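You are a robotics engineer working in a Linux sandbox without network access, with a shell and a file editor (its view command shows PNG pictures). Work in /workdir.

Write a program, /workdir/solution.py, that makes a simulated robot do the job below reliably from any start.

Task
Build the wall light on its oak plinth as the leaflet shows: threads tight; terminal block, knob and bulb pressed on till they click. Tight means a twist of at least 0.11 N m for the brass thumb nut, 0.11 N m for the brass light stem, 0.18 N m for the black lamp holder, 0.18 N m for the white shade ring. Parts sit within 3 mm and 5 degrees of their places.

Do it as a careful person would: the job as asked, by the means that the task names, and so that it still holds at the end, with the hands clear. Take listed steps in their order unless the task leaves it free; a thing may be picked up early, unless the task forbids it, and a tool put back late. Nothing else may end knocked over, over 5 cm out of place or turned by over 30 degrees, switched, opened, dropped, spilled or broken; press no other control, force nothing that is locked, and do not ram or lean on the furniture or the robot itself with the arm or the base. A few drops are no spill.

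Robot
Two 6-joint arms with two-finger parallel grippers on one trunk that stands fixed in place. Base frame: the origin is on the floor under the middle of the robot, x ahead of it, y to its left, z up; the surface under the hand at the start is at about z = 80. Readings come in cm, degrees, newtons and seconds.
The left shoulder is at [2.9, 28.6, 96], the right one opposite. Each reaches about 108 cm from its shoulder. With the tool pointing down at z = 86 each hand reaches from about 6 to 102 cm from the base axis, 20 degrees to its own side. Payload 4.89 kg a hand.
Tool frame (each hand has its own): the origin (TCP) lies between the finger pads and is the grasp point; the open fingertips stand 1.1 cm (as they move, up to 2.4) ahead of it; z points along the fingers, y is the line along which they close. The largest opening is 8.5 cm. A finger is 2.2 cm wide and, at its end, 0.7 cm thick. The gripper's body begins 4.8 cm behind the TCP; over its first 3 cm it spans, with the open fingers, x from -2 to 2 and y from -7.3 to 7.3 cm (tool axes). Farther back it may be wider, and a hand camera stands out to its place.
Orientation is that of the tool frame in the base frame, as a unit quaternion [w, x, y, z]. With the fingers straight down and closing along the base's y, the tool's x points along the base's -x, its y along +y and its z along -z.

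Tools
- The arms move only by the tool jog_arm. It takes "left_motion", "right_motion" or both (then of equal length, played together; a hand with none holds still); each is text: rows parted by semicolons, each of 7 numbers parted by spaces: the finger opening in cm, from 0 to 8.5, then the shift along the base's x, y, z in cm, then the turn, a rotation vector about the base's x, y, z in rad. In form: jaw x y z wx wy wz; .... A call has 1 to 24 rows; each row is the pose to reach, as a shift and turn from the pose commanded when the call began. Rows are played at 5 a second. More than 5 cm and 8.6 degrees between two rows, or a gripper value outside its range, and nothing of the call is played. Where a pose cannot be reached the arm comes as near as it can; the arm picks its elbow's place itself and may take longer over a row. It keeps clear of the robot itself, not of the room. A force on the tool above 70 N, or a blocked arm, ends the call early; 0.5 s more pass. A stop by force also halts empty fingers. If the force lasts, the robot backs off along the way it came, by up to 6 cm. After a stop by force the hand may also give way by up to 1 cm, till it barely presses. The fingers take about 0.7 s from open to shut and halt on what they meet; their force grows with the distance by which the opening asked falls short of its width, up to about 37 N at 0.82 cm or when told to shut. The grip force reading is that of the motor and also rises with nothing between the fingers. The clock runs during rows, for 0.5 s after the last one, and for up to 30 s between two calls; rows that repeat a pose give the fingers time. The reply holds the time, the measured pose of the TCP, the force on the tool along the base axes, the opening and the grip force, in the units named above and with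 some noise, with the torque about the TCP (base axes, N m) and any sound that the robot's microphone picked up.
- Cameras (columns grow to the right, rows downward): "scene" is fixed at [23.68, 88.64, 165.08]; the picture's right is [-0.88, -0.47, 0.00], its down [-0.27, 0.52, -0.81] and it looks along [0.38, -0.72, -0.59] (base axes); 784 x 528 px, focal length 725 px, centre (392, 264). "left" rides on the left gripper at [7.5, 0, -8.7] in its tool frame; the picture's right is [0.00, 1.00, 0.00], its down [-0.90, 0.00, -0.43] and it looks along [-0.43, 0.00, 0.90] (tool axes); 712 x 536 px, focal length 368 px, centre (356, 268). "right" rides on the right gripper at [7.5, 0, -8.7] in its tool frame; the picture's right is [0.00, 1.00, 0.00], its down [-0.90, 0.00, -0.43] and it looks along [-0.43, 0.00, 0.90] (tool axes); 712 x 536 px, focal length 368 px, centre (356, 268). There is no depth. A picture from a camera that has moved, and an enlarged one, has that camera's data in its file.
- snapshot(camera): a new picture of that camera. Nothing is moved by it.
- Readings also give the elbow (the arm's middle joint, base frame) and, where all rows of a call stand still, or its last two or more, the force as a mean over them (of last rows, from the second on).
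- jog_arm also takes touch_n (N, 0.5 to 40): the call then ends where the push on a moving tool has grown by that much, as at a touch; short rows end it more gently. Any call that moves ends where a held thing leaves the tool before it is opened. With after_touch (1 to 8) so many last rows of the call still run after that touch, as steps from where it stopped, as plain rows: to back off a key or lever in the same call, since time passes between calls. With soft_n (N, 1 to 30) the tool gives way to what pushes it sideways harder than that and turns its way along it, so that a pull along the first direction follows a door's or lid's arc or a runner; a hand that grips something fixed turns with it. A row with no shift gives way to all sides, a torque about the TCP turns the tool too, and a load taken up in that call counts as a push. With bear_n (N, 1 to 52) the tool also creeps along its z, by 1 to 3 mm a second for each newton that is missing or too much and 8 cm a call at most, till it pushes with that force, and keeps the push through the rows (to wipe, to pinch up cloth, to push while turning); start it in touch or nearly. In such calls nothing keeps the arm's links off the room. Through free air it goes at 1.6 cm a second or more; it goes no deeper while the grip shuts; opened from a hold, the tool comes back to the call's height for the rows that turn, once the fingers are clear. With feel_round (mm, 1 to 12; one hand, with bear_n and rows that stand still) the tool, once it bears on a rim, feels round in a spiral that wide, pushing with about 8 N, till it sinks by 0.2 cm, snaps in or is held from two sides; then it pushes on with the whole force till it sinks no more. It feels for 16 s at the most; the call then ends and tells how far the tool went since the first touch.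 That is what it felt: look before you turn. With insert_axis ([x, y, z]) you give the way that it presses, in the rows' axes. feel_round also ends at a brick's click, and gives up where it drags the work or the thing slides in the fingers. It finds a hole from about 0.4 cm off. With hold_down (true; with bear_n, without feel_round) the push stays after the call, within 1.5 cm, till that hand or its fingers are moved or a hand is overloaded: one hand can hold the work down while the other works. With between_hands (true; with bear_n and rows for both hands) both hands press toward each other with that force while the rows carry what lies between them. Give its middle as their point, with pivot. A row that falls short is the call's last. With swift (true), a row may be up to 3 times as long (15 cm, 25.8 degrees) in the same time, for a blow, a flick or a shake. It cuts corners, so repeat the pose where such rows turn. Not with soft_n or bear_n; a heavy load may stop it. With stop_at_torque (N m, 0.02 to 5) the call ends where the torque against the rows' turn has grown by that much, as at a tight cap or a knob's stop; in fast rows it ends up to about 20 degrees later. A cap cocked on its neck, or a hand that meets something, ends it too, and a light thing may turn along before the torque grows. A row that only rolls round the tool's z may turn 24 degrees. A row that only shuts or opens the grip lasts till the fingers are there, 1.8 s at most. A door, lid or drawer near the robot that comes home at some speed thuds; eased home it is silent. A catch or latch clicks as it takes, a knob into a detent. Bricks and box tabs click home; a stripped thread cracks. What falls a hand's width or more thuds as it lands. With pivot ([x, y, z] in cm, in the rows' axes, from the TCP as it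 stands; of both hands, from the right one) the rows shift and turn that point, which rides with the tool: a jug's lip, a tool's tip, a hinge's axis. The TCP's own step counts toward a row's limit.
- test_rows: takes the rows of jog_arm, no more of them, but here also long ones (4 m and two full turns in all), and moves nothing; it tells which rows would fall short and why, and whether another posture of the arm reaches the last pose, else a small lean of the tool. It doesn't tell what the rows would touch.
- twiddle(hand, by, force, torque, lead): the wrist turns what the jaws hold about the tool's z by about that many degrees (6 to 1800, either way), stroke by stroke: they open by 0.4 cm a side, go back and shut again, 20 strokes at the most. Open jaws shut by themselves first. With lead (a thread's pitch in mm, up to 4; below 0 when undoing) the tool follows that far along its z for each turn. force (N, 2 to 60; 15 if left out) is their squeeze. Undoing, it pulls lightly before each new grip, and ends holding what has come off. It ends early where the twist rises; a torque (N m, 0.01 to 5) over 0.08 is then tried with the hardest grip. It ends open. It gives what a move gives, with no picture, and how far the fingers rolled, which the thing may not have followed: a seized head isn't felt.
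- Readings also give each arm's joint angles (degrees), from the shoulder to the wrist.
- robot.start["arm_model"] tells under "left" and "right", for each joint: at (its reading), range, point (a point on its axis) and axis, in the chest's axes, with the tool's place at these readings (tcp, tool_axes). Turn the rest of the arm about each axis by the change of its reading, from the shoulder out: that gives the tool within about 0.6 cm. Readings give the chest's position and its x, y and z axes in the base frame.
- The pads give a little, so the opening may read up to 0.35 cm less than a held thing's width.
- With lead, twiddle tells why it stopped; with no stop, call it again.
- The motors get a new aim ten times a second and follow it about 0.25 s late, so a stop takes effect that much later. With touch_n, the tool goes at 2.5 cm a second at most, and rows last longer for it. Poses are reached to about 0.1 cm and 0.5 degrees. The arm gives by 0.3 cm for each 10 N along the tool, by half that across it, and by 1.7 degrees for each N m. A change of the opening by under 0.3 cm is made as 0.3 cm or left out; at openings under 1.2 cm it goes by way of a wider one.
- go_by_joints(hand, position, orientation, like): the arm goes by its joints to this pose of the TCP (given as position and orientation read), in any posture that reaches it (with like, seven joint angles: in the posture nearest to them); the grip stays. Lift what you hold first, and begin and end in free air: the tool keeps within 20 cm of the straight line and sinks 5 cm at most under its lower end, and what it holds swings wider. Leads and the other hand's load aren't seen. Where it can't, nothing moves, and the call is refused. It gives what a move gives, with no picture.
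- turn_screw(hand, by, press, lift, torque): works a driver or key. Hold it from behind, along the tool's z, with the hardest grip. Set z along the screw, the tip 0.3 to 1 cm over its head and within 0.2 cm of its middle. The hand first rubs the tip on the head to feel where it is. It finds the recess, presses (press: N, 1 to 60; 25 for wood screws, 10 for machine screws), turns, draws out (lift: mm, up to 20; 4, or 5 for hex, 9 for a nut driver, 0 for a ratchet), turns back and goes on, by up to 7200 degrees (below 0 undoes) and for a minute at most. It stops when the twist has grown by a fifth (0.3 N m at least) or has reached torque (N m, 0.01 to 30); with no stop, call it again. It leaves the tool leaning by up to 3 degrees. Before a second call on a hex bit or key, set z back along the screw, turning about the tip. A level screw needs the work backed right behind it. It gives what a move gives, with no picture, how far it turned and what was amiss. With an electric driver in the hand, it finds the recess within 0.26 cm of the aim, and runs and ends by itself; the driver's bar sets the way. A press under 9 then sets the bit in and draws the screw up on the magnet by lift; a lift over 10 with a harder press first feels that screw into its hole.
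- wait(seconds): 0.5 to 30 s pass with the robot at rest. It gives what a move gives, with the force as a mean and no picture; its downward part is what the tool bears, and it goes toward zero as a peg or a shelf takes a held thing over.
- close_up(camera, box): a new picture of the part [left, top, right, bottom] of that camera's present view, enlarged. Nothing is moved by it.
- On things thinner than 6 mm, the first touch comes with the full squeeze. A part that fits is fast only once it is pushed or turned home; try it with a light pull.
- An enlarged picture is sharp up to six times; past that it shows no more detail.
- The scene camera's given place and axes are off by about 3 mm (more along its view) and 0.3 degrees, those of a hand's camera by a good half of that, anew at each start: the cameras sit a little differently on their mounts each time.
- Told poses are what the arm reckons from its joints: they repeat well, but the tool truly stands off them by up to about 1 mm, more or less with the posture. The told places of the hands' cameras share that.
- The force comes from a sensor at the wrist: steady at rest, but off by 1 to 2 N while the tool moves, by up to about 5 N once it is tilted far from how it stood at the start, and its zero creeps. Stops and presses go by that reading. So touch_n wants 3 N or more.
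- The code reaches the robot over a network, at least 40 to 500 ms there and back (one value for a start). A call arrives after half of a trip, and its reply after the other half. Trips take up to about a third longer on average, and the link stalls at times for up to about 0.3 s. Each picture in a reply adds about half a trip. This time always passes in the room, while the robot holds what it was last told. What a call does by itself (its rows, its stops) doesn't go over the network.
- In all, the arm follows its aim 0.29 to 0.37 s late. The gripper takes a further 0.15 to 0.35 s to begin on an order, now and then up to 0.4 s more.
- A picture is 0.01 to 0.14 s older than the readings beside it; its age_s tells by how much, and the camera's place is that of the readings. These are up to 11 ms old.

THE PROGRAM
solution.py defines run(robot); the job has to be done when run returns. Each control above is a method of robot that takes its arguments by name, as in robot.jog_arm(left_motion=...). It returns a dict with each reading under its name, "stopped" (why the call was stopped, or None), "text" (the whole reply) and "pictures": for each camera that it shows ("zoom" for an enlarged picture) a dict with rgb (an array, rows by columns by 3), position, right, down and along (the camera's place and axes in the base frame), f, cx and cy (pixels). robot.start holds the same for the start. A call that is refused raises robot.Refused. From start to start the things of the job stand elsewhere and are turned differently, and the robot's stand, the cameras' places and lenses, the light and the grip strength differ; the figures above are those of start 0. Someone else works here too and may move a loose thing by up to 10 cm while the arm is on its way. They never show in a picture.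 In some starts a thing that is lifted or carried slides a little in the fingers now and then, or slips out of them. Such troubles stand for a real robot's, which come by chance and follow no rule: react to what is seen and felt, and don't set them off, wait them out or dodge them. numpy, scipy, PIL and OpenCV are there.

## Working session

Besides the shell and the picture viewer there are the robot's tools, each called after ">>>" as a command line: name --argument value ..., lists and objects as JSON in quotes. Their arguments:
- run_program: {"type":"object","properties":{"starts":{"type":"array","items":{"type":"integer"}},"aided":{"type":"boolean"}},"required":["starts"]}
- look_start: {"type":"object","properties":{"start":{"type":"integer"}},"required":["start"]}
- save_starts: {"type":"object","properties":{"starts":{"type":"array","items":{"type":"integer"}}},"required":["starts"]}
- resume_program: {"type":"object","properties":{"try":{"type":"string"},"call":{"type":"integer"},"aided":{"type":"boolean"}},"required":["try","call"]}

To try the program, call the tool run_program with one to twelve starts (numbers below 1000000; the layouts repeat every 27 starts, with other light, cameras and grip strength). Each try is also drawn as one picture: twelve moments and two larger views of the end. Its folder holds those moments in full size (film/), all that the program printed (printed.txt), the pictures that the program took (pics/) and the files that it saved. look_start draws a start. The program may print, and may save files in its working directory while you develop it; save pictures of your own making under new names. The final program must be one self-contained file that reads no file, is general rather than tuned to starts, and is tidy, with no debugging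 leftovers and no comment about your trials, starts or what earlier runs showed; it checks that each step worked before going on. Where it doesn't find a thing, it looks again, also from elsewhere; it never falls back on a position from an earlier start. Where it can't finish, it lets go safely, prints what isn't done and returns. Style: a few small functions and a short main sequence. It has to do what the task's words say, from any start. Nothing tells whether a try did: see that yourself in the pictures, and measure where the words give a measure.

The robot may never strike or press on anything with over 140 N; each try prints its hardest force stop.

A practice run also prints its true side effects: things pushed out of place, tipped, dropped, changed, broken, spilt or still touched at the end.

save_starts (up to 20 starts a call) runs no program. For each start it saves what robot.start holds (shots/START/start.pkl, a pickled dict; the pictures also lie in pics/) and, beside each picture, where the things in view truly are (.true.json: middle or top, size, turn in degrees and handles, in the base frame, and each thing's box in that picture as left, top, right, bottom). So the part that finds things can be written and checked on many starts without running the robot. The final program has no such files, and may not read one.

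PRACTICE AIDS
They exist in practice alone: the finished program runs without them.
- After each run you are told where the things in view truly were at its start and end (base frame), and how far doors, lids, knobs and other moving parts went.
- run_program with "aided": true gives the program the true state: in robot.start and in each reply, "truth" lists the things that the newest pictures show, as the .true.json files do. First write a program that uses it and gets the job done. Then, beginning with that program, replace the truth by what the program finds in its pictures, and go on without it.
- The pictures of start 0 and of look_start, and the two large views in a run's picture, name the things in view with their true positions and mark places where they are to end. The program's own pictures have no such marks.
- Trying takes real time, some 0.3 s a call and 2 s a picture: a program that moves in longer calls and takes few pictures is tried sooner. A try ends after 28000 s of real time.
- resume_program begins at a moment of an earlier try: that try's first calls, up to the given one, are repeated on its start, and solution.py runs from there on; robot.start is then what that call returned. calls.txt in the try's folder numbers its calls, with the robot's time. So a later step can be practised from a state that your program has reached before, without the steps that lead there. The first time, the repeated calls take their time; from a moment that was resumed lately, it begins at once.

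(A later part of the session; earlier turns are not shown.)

```bash
cd /workdir; cat dev/p4*.py dev/p5*.py dev/p6*.py
```

```text
from p3_vision import *
# ---------------------------------------------------------------- the hands

OPEN, ROLL = 8.5, 160
DOWN = np.diag([-1.0, 1.0, -1.0, 1.0])
MOUNT = pose((7.5, 0, -8.7), np.column_stack([Y, unit(np.array([-0.903, 0, -0.43])), unit(np.array([-0.43, 0, 0.903]))]))


def fingertip(gap):
    """How far the fingertips stand ahead of the TCP."""
    return np.interp(gap, [0, 2.5, 4, 5.5, 7, 8.5], [2.42, 2.4, 2.26, 2.0, 1.63, 1.1])


def pad_marks(gap):
    """The edges of the finger pads that a hand's own camera sees."""
    tip, ends = fingertip(gap), []
    for side in (-1, 1):
        face, inner, outer, rear, front = *(side * (gap / 2 + d) for d in (0, 0.115, 0.64)), tip - 3.75, tip - 0.37
        ends += [[(1.1, y, rear), (1.1, y, front)] for y in (inner, outer)]
        ends += [[(1.1, inner, z), (1.1, outer, z)] for z in (rear, front)]
        ends += [[(-1.1, face, rear + 0.6), (-1.1, face, front)], [(-0.7, face, tip), (0.7, face, tip)]]
    return Shape(Marks(ends))


@functools.lru_cache(None)
def finger_screen(gap):
    """What the fingers and their links hide, a little enlarged."""
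    tip = fingertip(gap)
    return Shape(Box((4.6, 8, 4), (0, 0, -8.7)), *[box for side in (-1, 1) for box in (
        Box((2.3, 0.9, 3.9), (0, side * (gap / 2 + 0.4), tip - 3.85)),
        Box((1.8, 1.5, 3.2), (0, side * (gap / 2 + 0.8), tip - 4.0)),
        Box((4.0, 4.5, 6.0), (0, side * (gap / 2 + 2.2), tip - 9.7)))])


@functools.lru_cache(None)
def gripper_balls(gap):
    """Balls (x, y, z, radius) that fill the gripper and its camera."""
    tip, face = fingertip(gap), gap / 2
    finger = [(x, face + y, tip, 0) for x in (-1.1, 0, 1.1) for y in (0, 0.75)]
    finger += [(x, face + 0.4, tip - back, 0.4) for x in (-0.75, 0, 0.75) for back in (0.4, 1.1, 1.8)]
    finger += [(x, face + 0.8, tip - 2.7, 0.8) for x in (-0.4, 0.4)]
    finger += [(0, face + 1.4, tip - 4.2, 1.4), (0, face + 1.3, tip - 6, 2), (0, 4.8, -7.5, 2.1)]
    body = [(0, 0, -9.5, 3.9), (0, 0, -13, 3.9), (0, 0, -17, 4.4), (0, 0, -21, 5.2), (7, 0, -10.5, 2.8), (4.5, 0, -11.5, 2)]
    return np.vstack([finger, np.multiply(finger, [1, -1, 1, 1]), body])


class Hand:
    """One arm: its readings, kinematics, moves and camera. While it has a part, held is its label and grasp tells how."""

    def __init__(self, robot, side):
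        self.robot, self.side, self.sign = robot, side, 1 if side == "left" else -1
        self.shoulder, self.mount, self.whole = np.array([6, 42 * self.sign, 96]), MOUNT, robot.start["pictures"][side]
        self.rest = pose((45, 42 * self.sign, 116)) @ DOWN
        self.jaw, self.held, self.grasp, self.clicked = OPEN, None, None, False
        self.read(robot.start)

    def read(self, reply, aim=None):
        w, *xyz = reply[self.side + "_orientation"]
        self.pose = pose(reply[self.side + "_position"], Rotation.from_quat([*xyz, w]).as_matrix())
        self.gap, self.twist = reply[self.side + "_finger_gap"], reply[self.side + "_moment"][2]
        self.aim = aim if aim is not None and np.less(apart(self.pose, aim), (0.1, 0.5)).all() else self.pose

    def part(self):
        """The pose of the held part."""
        return self.pose @ inv(self.grasp.hold)

    def joints(self, tool):
        """The wrist's middle, the far end of its link, the forearm's end, and the direction of the link."""
        wrist = carry(tool, -24.2 * Z)
        x, y, _ = wrist - self.shoulder
        way = np.arctan2(y, x) + self.sign * np.arcsin(13.4 / max(np.hypot(x, y), 13.4))
        side = np.array([-np.sin(way), np.cos(way), 0])
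        link = unit(np.cross(tool[:3, 2], side))
        return wrist, wrist - 10 * link, wrist - 10 * link + 13.4 * self.sign * side, link

    def slack(self, tool):
        """The reach that the arm has to spare at a tool pose."""
        return 81.7 - np.linalg.norm(self.joints(tool)[2] - self.shoulder)

    def roll(self, tool):
        link = self.joints(tool)[3]
        return np.degrees(np.arctan2(link @ tool[:3, 1], -link @ tool[:3, 0]))

    def reaches(self, *tools):
        return all(self.slack(tool) > 0.4 and abs(self.roll(tool)) < ROLL + 6 for tool in tools)

    def leaned(self, tool):
        """The pose, leaned outward just enough to come within reach."""
        axis = unit(np.cross(tool[:3, 3] - self.shoulder, Z))
        options = (turned(tool, tool[:3, 3], axis, lean) for lean in range(0, 40, 2))
        return next((option for option in options if self.slack(option) > 0.4), tool)

    def effort(self, tool):
        """A mild preference for poses near the present one."""
        rolls = self.roll(self.aim), self.roll(tool)
        swing = angle(self.aim[:3, 2], tool[:3, 2])
        return (abs(rolls[1] - rolls[0]) + abs(rolls[1]) / 3 + swing) / 100 + apart(self.aim, tool)[0] / 50

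    def balls(self, tool, gap):
        """The middles and radii of balls that fill the gripper and the end of the arm."""
        gripper, (wrist, link_end, forearm, _) = gripper_balls(round(gap, 1)), self.joints(tool)
        arm = [wrist, (wrist + link_end) / 2, link_end, (link_end + forearm) / 2, forearm, forearm + 10 * unit(self.shoulder - forearm)]
        return np.vstack([carry(tool, gripper[:, :3]), arm]), np.r_[gripper[:, 3], [6.0] * len(arm)]

    def line(self, start, goal, step=4.5):
        """Poses along the straight way, with the wrist rolling within its range."""
        rolls = self.roll(start), self.roll(goal)
        first, last = (p @ turn(Z, -roll) for p, roll in zip((start, goal), rolls))
        swing = Rotation.from_matrix(last[:3, :3] @ first[:3, :3].T).as_rotvec()
        shift, roll = goal[:3, 3] - start[:3, 3], rolls[1] - rolls[0]
        spin = max(np.linalg.norm(np.degrees(swing) + roll * p[:3, 2]) for p in (start, goal))
        count = int(np.ceil(max(np.linalg.norm(shift) / step, spin / 8, 1)))
        return [pose(start[:3, 3] + t * shift, Rotation.from_rotvec(t * swing).as_matrix() @ first[:3, :3]) @ turn(Z, rolls[0] + t * roll)
                for t in np.arange(1, count + 1) / count]

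    def play(self, poses, jaw=None, **options):
        """Runs through the poses; tells whether it got to the end without a stop."""
        self.jaw = self.jaw if jaw is None else min(jaw, OPEN)
        for first in range(0, len(poses), 24):
            batch = poses[first:first + 24]
            rows = [[self.jaw, *(p[:3, 3] - self.aim[:3, 3]), *Rotation.from_matrix(p[:3, :3] @ self.aim[:3, :3].T).as_rotvec()] for p in batch]
            text = "; ".join(" ".join(f"{value:.4f}" for value in row) for row in rows)
            reply = self.robot.jog_arm(**{self.side + "_motion": text}, **options)
            self.read(reply, None if reply["stopped"] else batch[-1])
            self.clicked |= "snap" in reply["text"]
            if self.held and self.gap < self.grasp.width / 2:
                raise Mishap("it slipped out of the fingers")
            if reply["stopped"]:
                return False
        return True

    def move(self, goal, jaw=None, step=4.5, settle=2, **options):
        return self.play(self.line(self.aim, goal, step) + [goal] * settle, jaw, **options)

    def grip(self, jaw):
        self.play([self.aim], jaw)

    def view(self, picture, tool=None):
        tool = self.pose if tool is None else tool
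        centre = picture["cx"] - 0.5, picture["cy"] - 0.5
        return View(picture["rgb"], tool @ self.mount, picture["f"], centre, [(finger_screen(round(self.gap, 1)), tool)])

    def snapshot(self):
        return self.view(self.robot.snapshot(camera=self.side)["pictures"][self.side])

    def close_up(self, points):
        """An enlarged picture that shows the points."""
        size = np.array(self.whole["rgb"].shape[1::-1])
        pixels = np.clip(self.view(self.whole).project(points)[0], 0, size)
        half = size / 2 * np.clip((np.ptp(pixels, axis=0) / size).max(), 1 / 6, 1)
        middle = np.clip((pixels.min(0) + pixels.max(0)) / 2, half, size - half)
        box = np.round([*(middle - half), *(middle + half)]).astype(int).tolist()
        return self.view(self.robot.close_up(camera=self.side, box=box)["pictures"]["zoom"])

    def calibrate(self):
        """Finds the camera's place on its mount from where it sees the finger pads."""
        marks = pad_marks(self.gap)
        view = self.close_up(carry(self.pose, corners(marks, 0.6)))
        view.screens = []
        match = fit([view], marks, self.pose, freedom(0.3, 0), 0.6, 0.06)
        if match.score > 0.35:
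            self.mount = inv(match.pose) @ self.pose @ self.mount
from p4_hand import *
# ---------------------------------------------------------------- reading wide pictures

CELL = 0.25
GROUND = np.stack(np.meshgrid(np.arange(32, 104, CELL), np.arange(-64, 64, CELL), [TABLE + 1.8], indexing="ij"), -1)[:, :, 0]

# How each thing stands out from its surroundings: its colours (brightness, redness, yellowness), radius, hole and length.
Patch = namedtuple("Patch", "colours radius hole length", defaults=(0, 0))
BRASS, BLACK, WHITE = [(-0.6, 0.1, 0.6), (0, 0.3, 0.7)], [(-0.5, -0.05, -0.08)], [(0.25, 0, -0.03)]
PATCHES = dict(plinth=Patch([(0, 0.3, 0.45)], 8.5), rose=Patch(BRASS, 5.5), shade=Patch([(-0.5, -0.6, 0)], 7), cup=Patch(BRASS, 2.2),
               stem=Patch(BRASS, 0.9, length=4.4), holder=Patch(BLACK, 1.9), bulb=Patch(WHITE, 2.2), ring=Patch(WHITE, 2.1, hole=1.5),
               knob=Patch(BLACK, 1.4), nut=Patch(BRASS, 0.9), block=Patch([(0.2, 0.5, 0.5), (0.4, 0.05, 0.05)], 0.9, length=1.2))


def contrast_filters(patch):
    """Filters that set a patch against its rim, one for each way that it may point."""
    x, y = np.mgrid[-48:49, -48:49] * CELL
    for t in np.arange(12 if patch.length else 1) * np.pi / 12:
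        distance = np.hypot(np.maximum(abs(x * np.cos(t) + y * np.sin(t)) - patch.length / 2, 0), y * np.cos(t) - x * np.sin(t))
        inner = (distance >= patch.hole) & (distance <= patch.radius)
        outer = ~inner & (distance < 1.3 * patch.radius + 0.6)
        yield inner / inner.sum() - outer / outer.sum()


def spots(views, name):
    """Places where a patch of the thing's colour and size stands out, with how clearly, the clearest first."""
    patch, total, weights = PATCHES[name], 0, 0.2
    colours, width = np.array(patch.colours), 2 * patch.radius + patch.length / 2
    for view in views:
        seen = ndimage.binary_erosion(view.shows(GROUND[::4, ::4]), border_value=1)
        weight = np.kron(seen, np.ones((4, 4))) * unit(view.eye - GROUND)[..., 2] ** 6
        flat = np.clip((view.sample(view.project(GROUND)[0], 0.8) - [4.3, 0, 0]) * 80 + 128, 0, 255).astype(np.uint8)
        contrast = (flat.astype(np.float32) - cv2.medianBlur(flat, int(min(2.5 * width, 30) / CELL) | 1)) / 80
        along = contrast @ unit(colours).T
        aside = np.sqrt(np.maximum((contrast ** 2).sum(2, keepdims=True) - along ** 2, 0))
        likeness = np.maximum((along - 0.7 * aside) / np.linalg.norm(colours, axis=1), 0).max(2)
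        total, weights = total + weight * np.tanh(likeness), weights + weight
    clarity = np.max([cv2.filter2D(total / weights, -1, kernel) for kernel in contrast_filters(patch)], 0)
    peaks = (clarity == ndimage.maximum_filter(clarity, int(width / CELL))) & (clarity > 0.1)
    return sorted(zip(GROUND[peaks], clarity[peaks]), key=lambda spot: -spot[1])


def rough_match(views, name, place):
    """The thing's pose at a spot, from the nearest wide views."""
    around = place + 2 * np.array([X, -X, Y, -Y])
    views = sorted(views, key=lambda view: np.linalg.norm(view.eye - place) - 10 * view.shows(around).sum())[:4]
    tilts = dict(plinth=[0], rose=[0], shade=[0], bulb=[0, 70], stem=[0, 90], holder=[0, 90], block=[0, 25, 90]).get(name, [0, 20])
    span = 2.2 if name == "bulb" else 1.4 + SHAPES[name].size / 15
    return identify(views, name, place + 0.15 * SHAPES[name].high[2] * Z, span, tilts, rivals=2, finest=0.25, wobble=0.08)


def raised_points(left, right):
    """Points that stand above the table, from two pictures taken a sideways step apart."""
    lens, pad = np.array([[left.f, 0, left.centre[0]], [0, left.f, left.centre[1]], [0, 0, 1]]), 176
    aligned = cv2.warpPerspective(right.rgb, lens @ (inv(left.camera) @ right.camera)[:3, :3] @ inv(lens), left.rgb.shape[1::-1])
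    pair = [np.pad((255 * (rgb / 255) ** 0.6).astype(np.uint8), ((0, 0), (pad, 0), (0, 0))) for rgb in (left.rgb, aligned)]
    matcher = cv2.StereoSGBM_create(16, pad - 16, 5, 400, 2400, 1, 31, 12, 150, 1, cv2.STEREO_SGBM_MODE_SGBM_3WAY)
    shift = matcher.compute(*pair)[:, pad:] / 16
    texture = abs(cv2.Sobel(cv2.GaussianBlur(pair[0][:, pad:], (0, 0), 1.2), cv2.CV_32F, 1, 0)).max(2)
    v, u = np.nonzero((shift > 16) & (texture > 10))
    depth = left.f * np.linalg.norm(right.eye - left.eye) / shift[v, u]
    points = carry(left.camera, np.column_stack([u, v, np.ones(len(u))]) @ inv(lens).T * depth[:, None])
    low = abs(points[:, 2] - TABLE) < 1.5
    points = points[points[:, 2] > np.median(np.r_[points[low, 2], TABLE]) + 1.5]
    for view, (a, b) in itertools.product((left, right), SIGNS):
        points = points[view.shows(points + 0.6 * (a * view.camera[:3, 0] + b * view.camera[:3, 1]))]
    return points


def solid_points(points):
    """One point for each half centimetre of the larger clusters; stray points are left out."""
    cells = np.floor(points - points.min(0)).astype(int)
    counts = np.zeros(cells.max(0) + 1, int)
    np.add.at(counts, tuple(cells.T), 1)
    clusters = ndimage.label(counts > 3, np.ones((3, 3, 3)))[0]
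    cluster = clusters[tuple(cells.T)]
    points = points[(cluster > 0) & (np.bincount(clusters.ravel())[cluster] > 9)]
    return points[np.unique(np.round(points * 2), axis=0, return_index=True)[1]]
from p5_find import *
# ---------------------------------------------------------------- the bench, and moving over it

HIT = 1000


class Bench:
    """What is known of the work: the lamp's frame, the parts built and loose, and points on everything else."""

    def __init__(self, robot):
        self.hands = [Hand(robot, "left"), Hand(robot, "right")]
        self.lamp, self.built, self.loose, self.clutter, self.misses = None, [], {}, np.zeros((0, 3)), []

    def place(self, label):
        return self.lamp @ pose(PLACES[label])

    def things(self, *but):
        fixed = [] if self.lamp is None else ["board", "plinth", "bracket", "shaft", *self.built]
        frames = {label: self.place(label) for label in fixed} | self.loose
        return [(SHAPES[kind(label)], frame) for label, frame in frames.items() if label not in but]

    def obstacles(self, *but):
        return cKDTree(np.vstack([self.clutter] + [carry(frame, shape.skin) for shape, frame in self.things(*but)]), balanced_tree=False)


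def room(obstacles, middles, radii):
    """The free space around each ball."""
    return np.minimum(obstacles.query(middles, eps=0.1, distance_upper_bound=9)[0], middles[:, 2] - TABLE) - radii


def crowding(obstacles, hand, tool, gap, loaded=False, fingers=1.5):
    """How hemmed in the hand is at a pose: 0 in the open, over HIT where it would hit something."""
    middles, radii = hand.balls(tool, gap)
    if loaded:
        skin = SHAPES[kind(hand.held)].skin
        skin = carry(tool @ inv(hand.grasp.hold), skin[::len(skin) // 100])
        middles, radii = np.vstack([middles, skin]), np.r_[radii, np.full(len(skin), 0.2)]
    free = room(obstacles, middles, radii)
    tight = np.maximum(1 - free / np.where(radii < 1, fingers, 2.5), 0)
    return 3 * tight.max() ** 2 + (tight ** 2).sum() / 10 + HIT * (free.min() < 0.02)


def travel(bench, hand, goal, jaw=None):
    """Takes the hand to the goal by a way that is clear and no higher than it has to be."""
    obstacles, gap = bench.obstacles(), max(hand.gap, jaw or 0)

    def cost(*points):
        way = [tool for a, b in zip(points, points[1:]) for tool in hand.line(a, b, 2)]
        return sum(0.2 + crowding(obstacles, hand, tool, gap, hand.held) + max(0, TABLE + 9 - tool[2, 3]) / 20 for tool in way[:-1])

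    def way_up(tool, height):
        starts = [tool], [tool, shifted(tool, -12 * X)], [tool, hand.leaned(tool @ pose(-12 * Z))]
        ways = [[*start, hand.leaned(shifted(start[-1], max(height - start[-1][2, 3], 0) * Z))] for start in starts]
        return ways[0] if cost(*ways[0]) < 20 else min(ways, key=lambda way: cost(*way))

    low = max(hand.aim[2, 3], goal[2, 3])
    ways = [[hand.aim, goal]] + [way_up(hand.aim, low + rise) + way_up(goal, low + rise)[::-1] for rise in (0, 2, 5, 9, 14, 20, 28)]
    best, way = min(((cost(*way), way) for way in ways), key=lambda option: option[0])
    poses = [tool for a, b in zip(way, way[1:]) if not np.allclose(a, b) for tool in hand.line(a, b) + [b]]
    if not hand.play(poses + [goal], jaw, **(dict(touch_n=5) if best > HIT else {})):
        raise Mishap("the arm was stopped on its way")


def take_turn(bench, hand):
    """Sends the other hand to its rest."""
    for other in bench.hands:
        if other is not hand and apart(other.pose, other.rest)[0] > 3:
            travel(bench, other, other.rest, OPEN)


# ---------------------------------------------------------------- looking

STATIONS = (62, 34, 0, -28), (54, 22, 140, 25), (78, 12, 140, 25), (78, 42, 140, 25)  # the camera's x and y, the tool's yaw and tilt


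def note_part(bench, label, views):
    """Notes the likeliest place of a loose part in wide views; tells whether there was one."""
    name, best = kind(label), 0.05
    others = [carry(frame, shape.skin)[:, :2] for shape, frame in bench.things(label, "board")]
    taken, found = cKDTree(np.vstack(others)), None
    for place, clarity in spots(views, name):
        clarity *= 0.4 ** sum(missed == name and np.linalg.norm((at - place)[:2]) < 2.5 for missed, at in bench.misses)
        clarity /= 1 + (np.linalg.norm(place - bench.lamp[:3, 3]) / 50) ** 8
        if 0.6 * clarity > best and taken.query(place[:2])[0] > 0.4 and place[0] < bench.lamp[0, 3] + 15:
            match = rough_match(views, name, place)
            if clarity * match.score > best and carry(match.pose, SHAPES[name].skin)[:, 2].min() < TABLE + 2:
                best, found = clarity * match.score, match.pose
    if found is not None:
        bench.loose[label] = found
    return found is not None


def note_scene(bench, views):
    """Notes the lamp, the loose parts and the clutter from pairs of wide views."""
    lamp = max((rough_match(views, "plinth", place) for place, _ in spots(views, "plinth")[:3]), key=merit, default=None)
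    if lamp is None or lamp.score < 0.2:
        raise Mishap("the plinth is not in sight")
    bench.lamp, bench.loose = shifted(lamp.pose, (TABLE + PLINTH_TOP - lamp.pose[2, 3]) * Z), {}
    for name, label in itertools.product(PATCHES, STEPS):
        if kind(label) == name and label not in bench.built:
            note_part(bench, label, views)
    points = np.vstack([raised_points(*pair) for pair in zip(views[::2], views[1::2])])
    off_board = (abs(carry(inv(bench.lamp), points) - SHAPES["board"].middle)[:, :2] > [32, 15]).any(1)
    bench.clutter = np.zeros((0, 3))
    points = solid_points(points[off_board & (bench.obstacles().query(points, distance_upper_bound=2)[0] > 1)])
    unseen = np.mgrid[18:19, -70:70:2, -3:32:2].reshape(3, -1).T + bench.lamp[:3, 3]
    bench.clutter = np.vstack([points, unseen])


def survey(bench):
    """Photographs the whole bench from above with both hands."""
    views = []
    for hand in bench.hands:
        take_turn(bench, hand)
        for (x, y, yaw, tilt), side in itertools.product(STATIONS, (-3, 3)):
            camera = pose((x, y * hand.sign, TABLE + 48)) @ turn(Z, yaw * hand.sign) @ turn(Y, tilt) @ DOWN
            travel(bench, hand, camera @ pose((-7.5, side, 8.7)), OPEN)
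            views.append(hand.snapshot())
    note_scene(bench, views)


def nearest_hand(bench, point):
    return max(bench.hands, key=lambda hand: hand.slack(pose(point) @ DOWN))


def viewpoints(bench, hand, label, middle, radius):
    """Two tool poses, a sideways step apart, from which a ball of this radius is well seen."""
    obstacles, screens, options = bench.obstacles(label), bench.things(label, "board", "bracket", "shaft"), []
    marks = middle + 0.6 * radius * np.array([X, -X, Y, -Y, 0 * Z])
    turn_round = 130 * sum(missed == kind(label) for missed, _ in bench.misses)
    for yaw, tilt, extra in itertools.product(range(0, 360, 30), (0, 20, 45), (0, 5)):
        distance = radius + 3.5 + extra
        tool = pose(middle) @ turn(Z, yaw) @ turn(Y, tilt) @ DOWN @ pose((0.4 * distance - 4, 0, -distance))
        pair = [hand.leaned(tool @ pose((0, side, 0))) for side in (-2.7, 2.7)]
        if hand.reaches(*pair):
            wish = 1 - np.cos(np.radians(yaw - turn_round))
            options.append((hand.effort(tool) / 2 + wish + tilt / 20 + extra / 4, pair))
    best, choice = 100, None
    for cost, pair in sorted(options, key=lambda option: option[0]):
        if cost < best:
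            cost += sum(crowding(obstacles, hand, tool, OPEN) + 8 * (1 - hand.view(hand.whole, tool).behind(screens).shows(marks).mean()) for tool in pair)
            best, choice = min((best, choice), (cost, pair), key=lambda option: option[0])
    if choice is None:
        raise Mishap("there is no room to look at it")
    return choice


def examine(bench, hand, label):
    """Measures a loose part's pose from close by."""
    name, shape = kind(label), SHAPES[kind(label)]
    middle, views = carry(bench.loose[label], shape.middle), []
    radius = np.linalg.norm(shape.skin - shape.middle, axis=1).max()
    take_turn(bench, hand)
    for tool in viewpoints(bench, hand, label, middle, radius):
        travel(bench, hand, tool, OPEN)
        outline = middle + (radius + 1.3) * np.array([X, -X, Y, -Y]) @ (hand.pose @ hand.mount)[:3, :3].T
        views.append(hand.close_up(outline).behind(bench.things(label, "board")))
    tilts = dict(rose=[0, 12], shade=[0, 12], block=[0, 17, 34, 90, 180]).get(name, range(0, 181, 15))
    match = identify(views, name, middle, 1.5 if name in ("stem", "bulb") else 1.1, tilts)
    if match.score < 0.36:
        bench.misses.append((name, middle))
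        raise Mishap("it is not where it was seen")
    frame = match.pose
    if angle(frame[:3, 2], Z) < 5:
        level = pose(carry(frame, shape.middle)) @ turn(Z, heading(frame[:3, 0])) @ pose(-shape.middle)
        frame = fit(views, shape, level, freedom(0.2, (0, 0, 3 * (name in KEYED))), 0.25).pose
    elif name not in KEYED:
        frame = frame @ turn(Z, heading(frame[2]))
    bench.loose[label] = frame


def find_again(bench, label):
    """Looks for a part around its last known place, and failing that all over the bench."""
    if label in bench.loose:
        middle = np.r_[bench.loose[label][:2, 3], TABLE + 2]
        hand, views = nearest_hand(bench, middle), []
        take_turn(bench, hand)
        for tool in viewpoints(bench, hand, label, middle, 20):
            travel(bench, hand, tool, OPEN)
            views.append(hand.snapshot().behind(bench.things(label, "board")))
        if note_part(bench, label, views):
            return
    survey(bench)
    if label not in bench.loose:
        raise Mishap("it is not in sight")
```

```bash
cd /workdir; cat dev/p7*.py
```

```text
from p6_bench import *
# ---------------------------------------------------------------- gripping and setting down

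# hold: the tool's pose in the part's frame; incline: the tool's tilt against the part's axis, positive with the camera up.
Grasp = namedtuple("Grasp", "hold width incline shallow")
SQUARE, SIDEWAYS = (0, -10, 10, -20, 20), (-25, 30, 45, 62, 70, 80, 90, 100, 115, 135, -45, -72, -90, -115, -135)


def grasps(name, incline):
    """The grasps of a part at one incline, from all round its axis."""
    part = PARTS[name]
    places = [(part.tips + 1.1 * np.sin(np.radians(abs(incline))), 0)]
    if incline in SIDEWAYS:
        places = itertools.product(part.sides, (part.depth, part.depth - 0.3))
    for (height, depth), spin in itertools.product(places, range(0, 360, 90 if name == "block" else 15)):
        width = 3.0 if name == "block" and spin % 180 else part.width
        tips = turn(Z, spin) @ pose(height * Z)
        if name == "shade":
            tips = tips @ pose(7 * Y) @ turn(X, -RIM_FLARE) @ turn(Z, 180 * (spin % 30 > 0))
        if name == "stem" and abs(incline) == 90 and height == part.sides[1]:
            tips, width = turn(Z, spin) @ pose(SHAPES[name].middle) @ turn(X, 90), SHAPES[name].high[2]
        yield Grasp(tips @ turn(Y, incline) @ DOWN @ pose((depth - fingertip(width)) * Z), width, incline, incline in SIDEWAYS and depth < part.depth)


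def way_back(name, grasp):
    """The step along the tool that takes the fingertips clear of the part."""
    skin = carry(inv(grasp.hold), SHAPES[name].skin)
    return pose((skin[:, 2].min() - fingertip(grasp.width) - 1.5) * Z)


def hover_height(label):
    base = PARTS[kind(label)].base
    return PLACES[base][2] + SHAPES[base].high[2] + 1 - PLACES[label][2]


def seat_turns(bench, hand, label, grasp):
    """The turns about its axis in which the hand can bring a part down on its place."""
    place = bench.place(label)
    return [turn(Z, spin) for spin in range(0, 360, 180 if kind(label) in KEYED else 15)
            if hand.reaches(*[shifted(place, up * Z) @ turn(Z, spin) @ grasp.hold for up in (0, hover_height(label))])]


def fitters(bench, label):
    """The hands, each with an incline, that can fit a part: square on if any can, else leaning."""
    name = kind(label)
    able = [[(hand, incline) for hand in bench.hands if seat_turns(bench, hand, label, next(grasps(name, incline)))]
            for incline in ((0, -10, -25) if name == "bulb" else (0, -10))]
    return sum(able, []) if name == "bulb" else able[0] or able[1]


def free_places(bench, hand, obstacles):
    """The three most open places on the bare table in front of the board."""
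    places = [bench.lamp[:3, 3] * [1, 0.5, 0] + [x, y, TABLE] for x in (-23, -29) for y in range(-24, 25, 6)]
    return sorted(places, key=lambda place: abs(place[1] - hand.aim[1, 3] / 4) / 20 - min(obstacles.query(place)[0], 9))[:3]


def landing(bench, hand, name, grasp, obstacles):
    """The tool pose that stands a part up on a free place, or failing that lays it there with its top toward the robot."""
    up, shape = unit(grasp.hold[:3, 2] * [-1, -1, 0]), SHAPES[name]
    lying = pose(axes=[-Z, np.cross(Z, up), up]) @ pose(-shape.middle)
    for attitude, spins in [(pose(), range(0, 360, 20))] + [(lying, range(-45, 46, 15))] * (grasp.incline in SIDEWAYS):
        attitude = shifted(attitude, -carry(attitude, shape.skin)[:, 2].min() * Z)
        tools = [pose(place) @ turn(Z, spin) @ attitude @ grasp.hold for place in free_places(bench, hand, obstacles) for spin in spins]
        for tool in sorted(filter(hand.reaches, tools), key=hand.effort)[::3]:
            if crowding(obstacles, hand, tool, grasp.width + 1.6, fingers=0.5) < 6:
                return tool
    return None


def best_grasp(bench, label):
    """The best way to take a loose part: the hand, the grasp, the opening, and whether it serves to fit the part."""
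    name, frame, obstacles, fitting = kind(label), bench.loose[label], bench.obstacles(label), fitters(bench, label)
    options, best, choice = [], 60, None
    for incline in SQUARE + SIDEWAYS:
        for grasp, hand in itertools.product(grasps(name, incline), bench.hands):
            tool = frame @ grasp.hold
            if tool[2, 2] < -0.2 and hand.reaches(tool):
                direct = (hand, incline) in fitting and grasp.width == PARTS[name].width
                cost = hand.effort(tool) + angle(tool[:3, 2], -Z) / 30 + min(abs(incline), 70) / 15 + 7 * (not direct)
                options.append((cost + 2 * grasp.shallow, hand, grasp, direct))
    for cost, hand, grasp, direct in sorted(options, key=lambda option: option[0]):
        tool, back = frame @ grasp.hold, way_back(name, grasp)
        if cost < best and hand.reaches(tool @ back) and crowding(obstacles, hand, tool, grasp.width) < HIT:
            cost, opening = min((cost + 1 / margin + crowding(obstacles, hand, tool, grasp.width + margin, fingers=0.8)
                                 + crowding(obstacles, hand, tool @ back, grasp.width + margin) / 2, grasp.width + margin) for margin in (1.6, 0.8))
            if cost < best and not direct:
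                down = landing(bench, hand, name, grasp, obstacles)
                cost += 100 if down is None else angle((down @ inv(grasp.hold))[:3, 2], Z) / 9
            if cost < best:
                best, choice = cost, (hand, grasp, opening, direct)
    if choice is None:
        raise Mishap("there is no room to grip it")
    return choice


def picker(bench, label):
    """The hand that will likely fetch a part: one that reaches it, and if possible can fit it."""
    fitting, above = [hand for hand, _ in fitters(bench, label)], pose(bench.loose[label][:3, 3] + 6 * Z) @ DOWN
    return min(bench.hands, key=lambda hand: 3 * max(0, 1 - hand.slack(above)) - hand.slack(above) / 50 + 8 * (hand not in fitting))


def pick(bench, label):
    """Takes up a loose part; returns the hand, and whether the part can be fitted as it is held."""
    hand, grasp, opening, direct = best_grasp(bench, label)
    tool, back = bench.loose[label] @ grasp.hold, way_back(kind(label), grasp)
    take_turn(bench, hand)
    travel(bench, hand, tool @ back, opening)
    if hand.move(tool, step=0.5, settle=1, touch_n=6):
        hand.grip(0)
        if abs(hand.gap + 0.1 - grasp.width) < 0.3:
            hand.held, hand.grasp = label, grasp
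            del bench.loose[label]
            hand.move(hand.leaned(shifted(tool @ back, Z)), step=1.5)
            return hand, direct
        hand.grip(opening)
    hand.move(tool @ back, step=2)
    raise Mishap("the fingers did not find it")


def check_hold(hand, view):
    """Corrects the grasp from a picture of the part between the fingers."""
    name, shape = kind(hand.held), SHAPES[kind(hand.held)]
    lever = carry(hand.part(), shape.middle) - carry(hand.pose, 1.5 * Z)
    steady, slid = (fit([view], shape, hand.part(), freedom(shift, swing, hand.pose[:3, :3], lever), reach, 0.06)
                    for shift, swing, reach in (((0.08, 0.02, 0.06), (0.3, 1, 0.7), 0.25), ((0.5, 0.04, 0.5), (5 if name == "shade" else 1, 12, 3), 0.8)))
    match = slid if slid.score > 1.15 * steady.score else steady
    if match.score < 0.25:
        raise Mishap("it sits askew in the fingers")
    hand.grasp = hand.grasp._replace(hold=inv(match.pose) @ hand.pose)


def look_at_held(hand):
    return hand.close_up(carry(hand.part(), corners(SHAPES[kind(hand.held)], 0.8)))


def let_go(bench, hand):
    """Opens the fingers and draws them straight back."""
    label, hand.held = hand.held, None
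    bench.loose[label] = hand.part()
    hand.grip(hand.grasp.width + 1)
    hand.move(hand.leaned(hand.aim @ way_back(kind(label), hand.grasp)), step=1.5)


def set_down(bench, hand):
    """Puts the held part on the bare table."""
    tool = landing(bench, hand, kind(hand.held), hand.grasp, bench.obstacles())
    if tool is None:
        raise Mishap("there is no room to set it down")
    frame = tool @ inv(hand.grasp.hold)
    travel(bench, hand, shifted(tool, 2 * Z))
    with contextlib.suppress(Mishap):
        check_hold(hand, look_at_held(hand))
    hand.move(shifted(frame @ hand.grasp.hold, 0.8 * Z), step=0.5, touch_n=4)
    hand.move(shifted(frame @ hand.grasp.hold, -0.8 * Z), step=0.15, settle=0, touch_n=3)
    let_go(bench, hand)


def fetch(bench, label):
    """Gets a part into a hand that can fit it, standing it up or handing it over on the table if need be."""
    for _ in range(5):
        examine(bench, picker(bench, label), label)
        hand, direct = pick(bench, label)
        if direct:
            return hand
        set_down(bench, hand)
    raise Mishap("it does not stay standing")
```

```bash
cd /workdir; cat dev/p8*.py
```

```text
from p7_handle import *
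# ---------------------------------------------------------------- fitting parts to the lamp


def height_over(bench, hand):
    return hand.part()[2, 3] - bench.place(hand.held)[2, 3]


def aim_at_place(bench, hand):
    """Looks at the part's place and at the part in the fingers; returns the tool pose that joins them."""
    label, obstacles = hand.held, bench.obstacles()
    base = PARTS[kind(label)].base
    shape, screens = SHAPES[base], bench.things(base, "board", "plinth")

    def seated(spin):
        return bench.place(label) @ spin @ hand.grasp.hold

    def hidden(tool):
        view = hand.view(hand.whole, tool).behind(screens + [(SHAPES[kind(label)], tool @ inv(hand.grasp.hold))])
        points = view.edges(shape, bench.place(base))[0]
        return 1 - view.shows(points[points[:, 2] > points[:, 2].max() - 4]).mean()

    spin = min(seat_turns(bench, hand, label, hand.grasp), default=None,
               key=lambda spin: hand.effort(seated(spin)) + crowding(obstacles, hand, seated(spin), hand.gap + 1) - min(hand.slack(seated(spin)), 3) / 3)
    if spin is None:
        raise Mishap("its place is out of reach as it is held")
    hover = shifted(seated(spin), hover_height(label) * Z)
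    asides = [hand.leaned(shifted(hover @ pose((-x, y, 0)), 2 * Z)) for x in (4.5, 8) for y in (0, -5, 5, -10, 10)]
    travel(bench, hand, min(asides, key=lambda tool: 10 * hidden(tool) + apart(tool, hover)[0] / 4 + crowding(obstacles, hand, tool, hand.gap, True)))
    first = hand.close_up(carry(bench.place(base), corners(shape, 0.5))).behind(screens + [(SHAPES[kind(label)], hand.part())])
    travel(bench, hand, hover)
    second = look_at_held(hand)
    check_hold(hand, second)
    views = [first, second.behind(screens + [(SHAPES[kind(label)], hand.part())])]
    match = fit(views, shape, bench.place(base), freedom((0.3, 0.3, 0.1), (0, 0, 1 * (base in KEYED))), 0.6, 0.08)
    if match.score < 0.25:
        raise Mishap("its place is not where it was")
    bench.lamp = match.pose @ inv(pose(PLACES[base]))
    return seated(spin)


def lower(bench, hand, goal):
    """Lets the part down on its place by touch; tells whether it went on."""
    part, hover = PARTS[kind(hand.held)], hover_height(hand.held)
    hand.aim = hand.pose
    hand.move(shifted(goal, hover * Z))
    heights = np.r_[np.arange(hover, part.entry + 0.3, -0.5), np.arange(part.entry + 0.2, part.rest - 0.5, -0.2)]
    hand.play([shifted(goal, height * Z) for height in heights], touch_n=3)
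    for options in (dict(bear_n=4), dict(bear_n=8, feel_round=3, insert_axis=[0, 0, -1])):
        hand.play([hand.aim] * 4, **options)
        if height_over(bench, hand) < part.rest + 0.4 * (part.entry - part.rest):
            return True
    return False


def press(hand):
    """Pushes the part home; tells whether it clicked."""
    for force in (20, 26, 32):
        if not hand.clicked:
            hand.play([hand.aim] * 6, bear_n=force, insert_axis=[0, 0, -1])
    return hand.clicked


def seat(bench, hand):
    """Puts the held part on its place, and clicks it home if it is of that kind."""
    for _ in range(3):
        goal, hand.clicked = aim_at_place(bench, hand), False
        if lower(bench, hand, goal) and (not PARTS[kind(hand.held)].clicks or press(hand)):
            return
        hand.move(shifted(hand.aim, (hover_height(hand.held) - height_over(bench, hand)) * Z), step=1)
    raise Mishap("it does not go on its place")


def wind(hand, degrees, pitch, **options):
    """Turns the tool clockwise about the part's axis, sinking by the pitch for each turn."""
    square = angle(hand.aim[:3, 2], -Z) < 2
    steps = np.ones(int(abs(degrees) / (23 if square else 8)) + 3)
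    steps[[0, -1]], steps[[1, -2]] = 0.35, 0.7
    axis, about = hand.aim[:3, 2] if square else -Z, hand.part()[:3, 3]
    return hand.play([shifted(turned(hand.aim, about, axis, a), -pitch * a / 360 * Z) for a in np.cumsum(steps) / steps.sum() * degrees], **options)


def stroke_range(hand, frame, grasp):
    """The first tool pose of the longest clockwise stroke about a part's axis, and the stroke's length."""
    zero = hand.roll(frame @ grasp.hold)
    tools = [frame @ turn(Z, zero - roll) @ grasp.hold for roll in range(-ROLL, ROLL + 1, 5)]
    stroke = max((list(run) for free, run in itertools.groupby(tools, lambda tool: hand.slack(tool) > 0.3) if free), key=len)
    return stroke[0], 5 * (len(stroke) - 1)


def regrip(bench, hand):
    """Opens, goes back round the part and shuts again; returns the stroke now open and the twist read while free."""
    label, name = hand.held, kind(hand.held)
    grasp = next(grasps(name, hand.grasp.incline))
    frame = shifted(bench.place(label), np.clip(height_over(bench, hand), 0, PARTS[name].rest) * Z)
    start, stroke = stroke_range(hand, frame, grasp)
    hand.held = None
    hand.grip(grasp.width + 0.8)
    wind(hand, hand.roll(start) - hand.roll(hand.aim), 0)
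    hand.move(start)
    hand.held, hand.grasp, idle = label, grasp, hand.twist
    hand.grip(0)
    return stroke, idle


def tighten(bench, hand):
    """Creeps on while reading the twist; tells whether it rose well past what is asked."""
    need, twists = PARTS[kind(hand.held)].torque, []
    stroke, idle = regrip(bench, hand)
    for _ in range(min(stroke // 6, 20)):
        wind(hand, 6, 0)
        twists.append(hand.twist - idle)
        if twists[-1] > 2 * need or sum(twist > 1.15 * need for twist in twists) > 6:
            return True
        if len(twists) > 7 and max(twists[-3:]) < 0.05:
            break
    return False


def screw(bench, hand):
    """Runs the part down its thread, stroke by stroke, and tightens it."""
    part, done = PARTS[kind(hand.held)], 0
    start, stroke = stroke_range(hand, bench.place(hand.held), hand.grasp)
    stroke -= hand.roll(hand.aim) - hand.roll(start)
    while done < 360 * (part.rest / part.pitch + 4):
        if stroke > 10 and not wind(hand, stroke, part.pitch, stop_at_torque=0.08) and tighten(bench, hand):
            return
        done += max(stroke, 10)
        stroke = regrip(bench, hand)[0]
    raise Mishap("it does not come tight")


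def verify(bench, hand, label):
    """Checks by sight that the part sits at its place."""
    shape, place = SHAPES[kind(label)], bench.place(label)
    view = hand.close_up(carry(place, corners(shape, 0.6))).behind(bench.things(label, "board", "plinth", "bracket", "shaft", "holder", "stem"))
    match = fit([view], shape, place, freedom((0.07, 0.07, 0.3), (2, 2, 2 * (label in KEYED))), 0.5)
    if match.score < 0.25 or apart(match.pose, place)[0] > 0.3 or angle(match.pose[:3, 2], Z) > 5:
        raise Mishap("it does not sit right")


# ---------------------------------------------------------------- the job


def install(bench, label):
    hand = fetch(bench, label)
    seat(bench, hand)
    if PARTS[kind(label)].pitch:
        screw(bench, hand)
    let_go(bench, hand)
    verify(bench, hand, label)
    del bench.loose[label]
    bench.built.append(label)


def free_hands(bench):
    """Leaves both hands empty after a mishap."""
    for hand in bench.hands:
        if hand.held and hand.gap > hand.grasp.width / 2 and apart(hand.part(), bench.place(hand.held))[0] > PARTS[kind(hand.held)].entry:
            set_down(bench, hand)
        elif hand.held:
            let_go(bench, hand)


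def complete(bench, label):
    """Does one step, starting it afresh after each mishap; tells whether it is done."""
    for attempt in range(8):
        try:
            if attempt or label not in bench.loose:
                free_hands(bench)
                find_again(bench, label)
            install(bench, label)
            return True
        except Mishap as mishap:
            print(f"{label}: {mishap}")
    return False


def run(robot):
    bench = Bench(robot)
    for hand in bench.hands:
        hand.calibrate()
    done = all(complete(bench, label) for label in STEPS)
    with contextlib.suppress(Mishap):
        free_hands(bench)
        take_turn(bench, None)
    print("The wall light is built." if done else "Not done: " + ", ".join(label for label in STEPS if label not in bench.built))
```

```bash
cd /workdir; ls runs; cat dev/ld.py; cat dev/t_bias.py; cat dev/t_model.py; cat dev/mont.py
```

```text
002_start1
004_start1
005_start1
006_start1
007_start1
008_start1
009_start1
010_start1
011_start1
011_start28
011_start55
012_start1
012_start28
012_start82
013_start108
013_start109
013_start110
013_start111
013_start113
013_start114
013_start116
013_start117
013_start120
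013_start122
013_start123
013_start130
014_start1
014_start16
014_start4
014_start7
from p8_fit import *
import pickle,glob,sys,time,re
from mont import mont
def unpack(p):
    rgb,cam,f,c,scr=p
    return View(rgb,cam,f,c,[(SHAPES[n] if isinstance(n,str) else finger_screen(round(n,1)),T) for n,T in scr])
def load(f):
    vs,name,args,m=pickle.load(open(f,'rb'));return [unpack(v) for v in vs],name,args,Match(*m)
src=open('/workdir/dev/tail.py').read();exec(src[src.index('def fmt'):src.index('def pack')])
from ld import *
for f in sorted(glob.glob('/workdir/runs/%s*/ov/*verify*.pkl'%sys.argv[1])):
    vs,name,args,m=load(f)
    if not PARTS[name].pitch: continue
    tool=vs[0].screens[0][1];T=pose(m.pose[:3,3]);T[2,3]=83.1+PLACES[name+'1'*(name=='nut')][2]
    a=fit(vs,SHAPES[name],T,freedom((.2,.2,0),0),.25,.07)
    G=args[0]
    print(f.split('/')[3],name,'%.2f'%a.score,'vs tool',((a.pose[:3,3]-tool[:3,3])*[1,1,0]@tool[:3,:3])[:2].round(2),'vs aim',((a.pose[:3,3]-G[:3,3])*[1,1,0]@tool[:3,:3])[:2].round(2),'yaw %.0f'%heading(-tool[:3,0]))
from ld import *
name=sys.argv[1]
M=dict(rose=(lambda p:Shape(Turned([(0,0),(p[0],0),(p[0],p[1]),(p[2],p[3]),(p[4],p[3]),(p[4],p[5]),(p[6],p[7]),(p[8],p[7]),(p[8],p[9]),(p[10],p[11]),(0,p[11])]),*[Turned([(0,0),(p[12],0),(0,0.01)],(x,0,p[3])) for x in (-STUD,STUD)]),[5.5,2.28,5.2,2.6,1.2,3.9,1.1,4.0,.48,4.85,.4,5,.32]),
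 stem=(lambda p:Shape(Turned([(0,1.1),(.53,1.1),(.53,.1),(.63,0),(p[0],0),(p[0],p[1]),(p[2],p[3]),(p[4],p[3]),(p[4],p[5]),(p[6],p[7]),(0,p[7])])),[.9,5.4,.8,5.5,.48,6.6,.41,6.7]),
 block=(lambda p:Shape(Box((p[0],p[1],p[2]),(0,0,0)),*[Box((p[3],p[4],p[5]),(x,0,p[6])) for x in (-p[7],0,p[7])]),[2.96,1.8,1.22,.64,1.4,.18,1.25,.9]),
 nut=(lambda p:Shape(Turned([(0,1.2),(.27,1.2),(.27,0),(p[0],0),(p[0],p[1]),(p[2],p[3]),(0,p[3])])),[.8,1.4,.5,1.7]),
 cup=(lambda p:Shape(Turned([(p[0],0),(p[1],p[2]),(p[1],p[3]),(p[4],p[3]),(p[4],p[5]),(p[0],p[6])])),[.55,2.2,.2,1.3,2.09,.3,.18]))
mk,p=M[name];p=np.array(p)
D=[]
for f in sorted(glob.glob('/workdir/runs/014*/ov/*_%s.pkl'%name)):
    tag=f.split('/')[-1][9:-4-len(name)-1]
    if tag not in('identify','aim_at_place','verify'): continue
    vs,_,args,m=load(f);T=m.pose.copy()
    if tag=='identify':
        if angle(T[:3,2],Z)>5: T=turned(T,carry(T,SHAPES[name].middle),unit(np.cross(T[:3,2],Z)),angle(T[:3,2],Z)-90);z=80.9 if T[2,3]<81.2 else 81.8
        else: T=pose(T[:3,3])@turn(Z,heading(T[:3,0]));z=80 if T[2,3]<80.4 else 80.9
    else:
        z=83.1+PLACES[name+'1'*(name=='nut')][2]
        if name=='stem' and m.length<12: continue
    T[2,3]=z;D.append((vs,T,tag))
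D=D[:16]
def sc(p):
    s=mk(p);return np.mean([fit(vs,s,T,freedom((.1,.1,.02),(0,0,1*(name in KEYED))),.15,.07).score for vs,T,_ in D])
def rep(s):
    o=[]
    for vs,T,tag in D:
        m=fit(vs,s,T,freedom((.3,.3,.3),(0,0,1*(name in KEYED))),.3,.1);o.append((m.pose[2,3]-T[2,3],m.score))
    print(np.round([a for a,b in o],2),'mean dz %.3f score %.3f'%tuple(np.mean(o,0)),flush=True)
print(name,[t[0] for _,_,t in D]);rep(SHAPES[name]);b=sc(p)
for st in (.05,.03,.02):
    for i in range(len(p)):
        for sg in(1,-1):
            ok=False
            while True:
                q=p.copy();q[i]+=sg*st;v=sc(q)
                if v>b+5e-4: p,b,ok=q,v,True
                else: break
            if ok: break
    print(p.round(2),b,flush=True)
rep(mk(p))
import sys,cv2,numpy as np,os
def mont(files,out,cols=3,w=520,gamma=1.0):
    ims=[]
    for f in files:
        im=cv2.imread(f) if isinstance(f,str) else f
        im=cv2.resize(im,(w,int(round(im.shape[0]*w/im.shape[1]))),interpolation=cv2.INTER_AREA)
        if gamma!=1: im=(255*(im/255.)**gamma).astype(np.uint8)
        if isinstance(f,str): cv2.putText(im,os.path.basename(f)[:-4],(4,14),0,0.45,(0,255,255),1)
        ims.append(im)
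    h=max(i.shape[0] for i in ims)
    ims=[np.pad(i,((0,h-i.shape[0]),(0,0),(0,0))) for i in ims]
    while len(ims)%cols: ims.append(np.zeros_like(ims[0]))
    cv2.imwrite(out,np.vstack([np.hstack(ims[i:i+cols]) for i in range(0,len(ims),cols)]))
if __name__=='__main__':
    mont(sys.argv[5:],sys.argv[1],int(sys.argv[2]),int(sys.argv[3]),float(sys.argv[4]))
```

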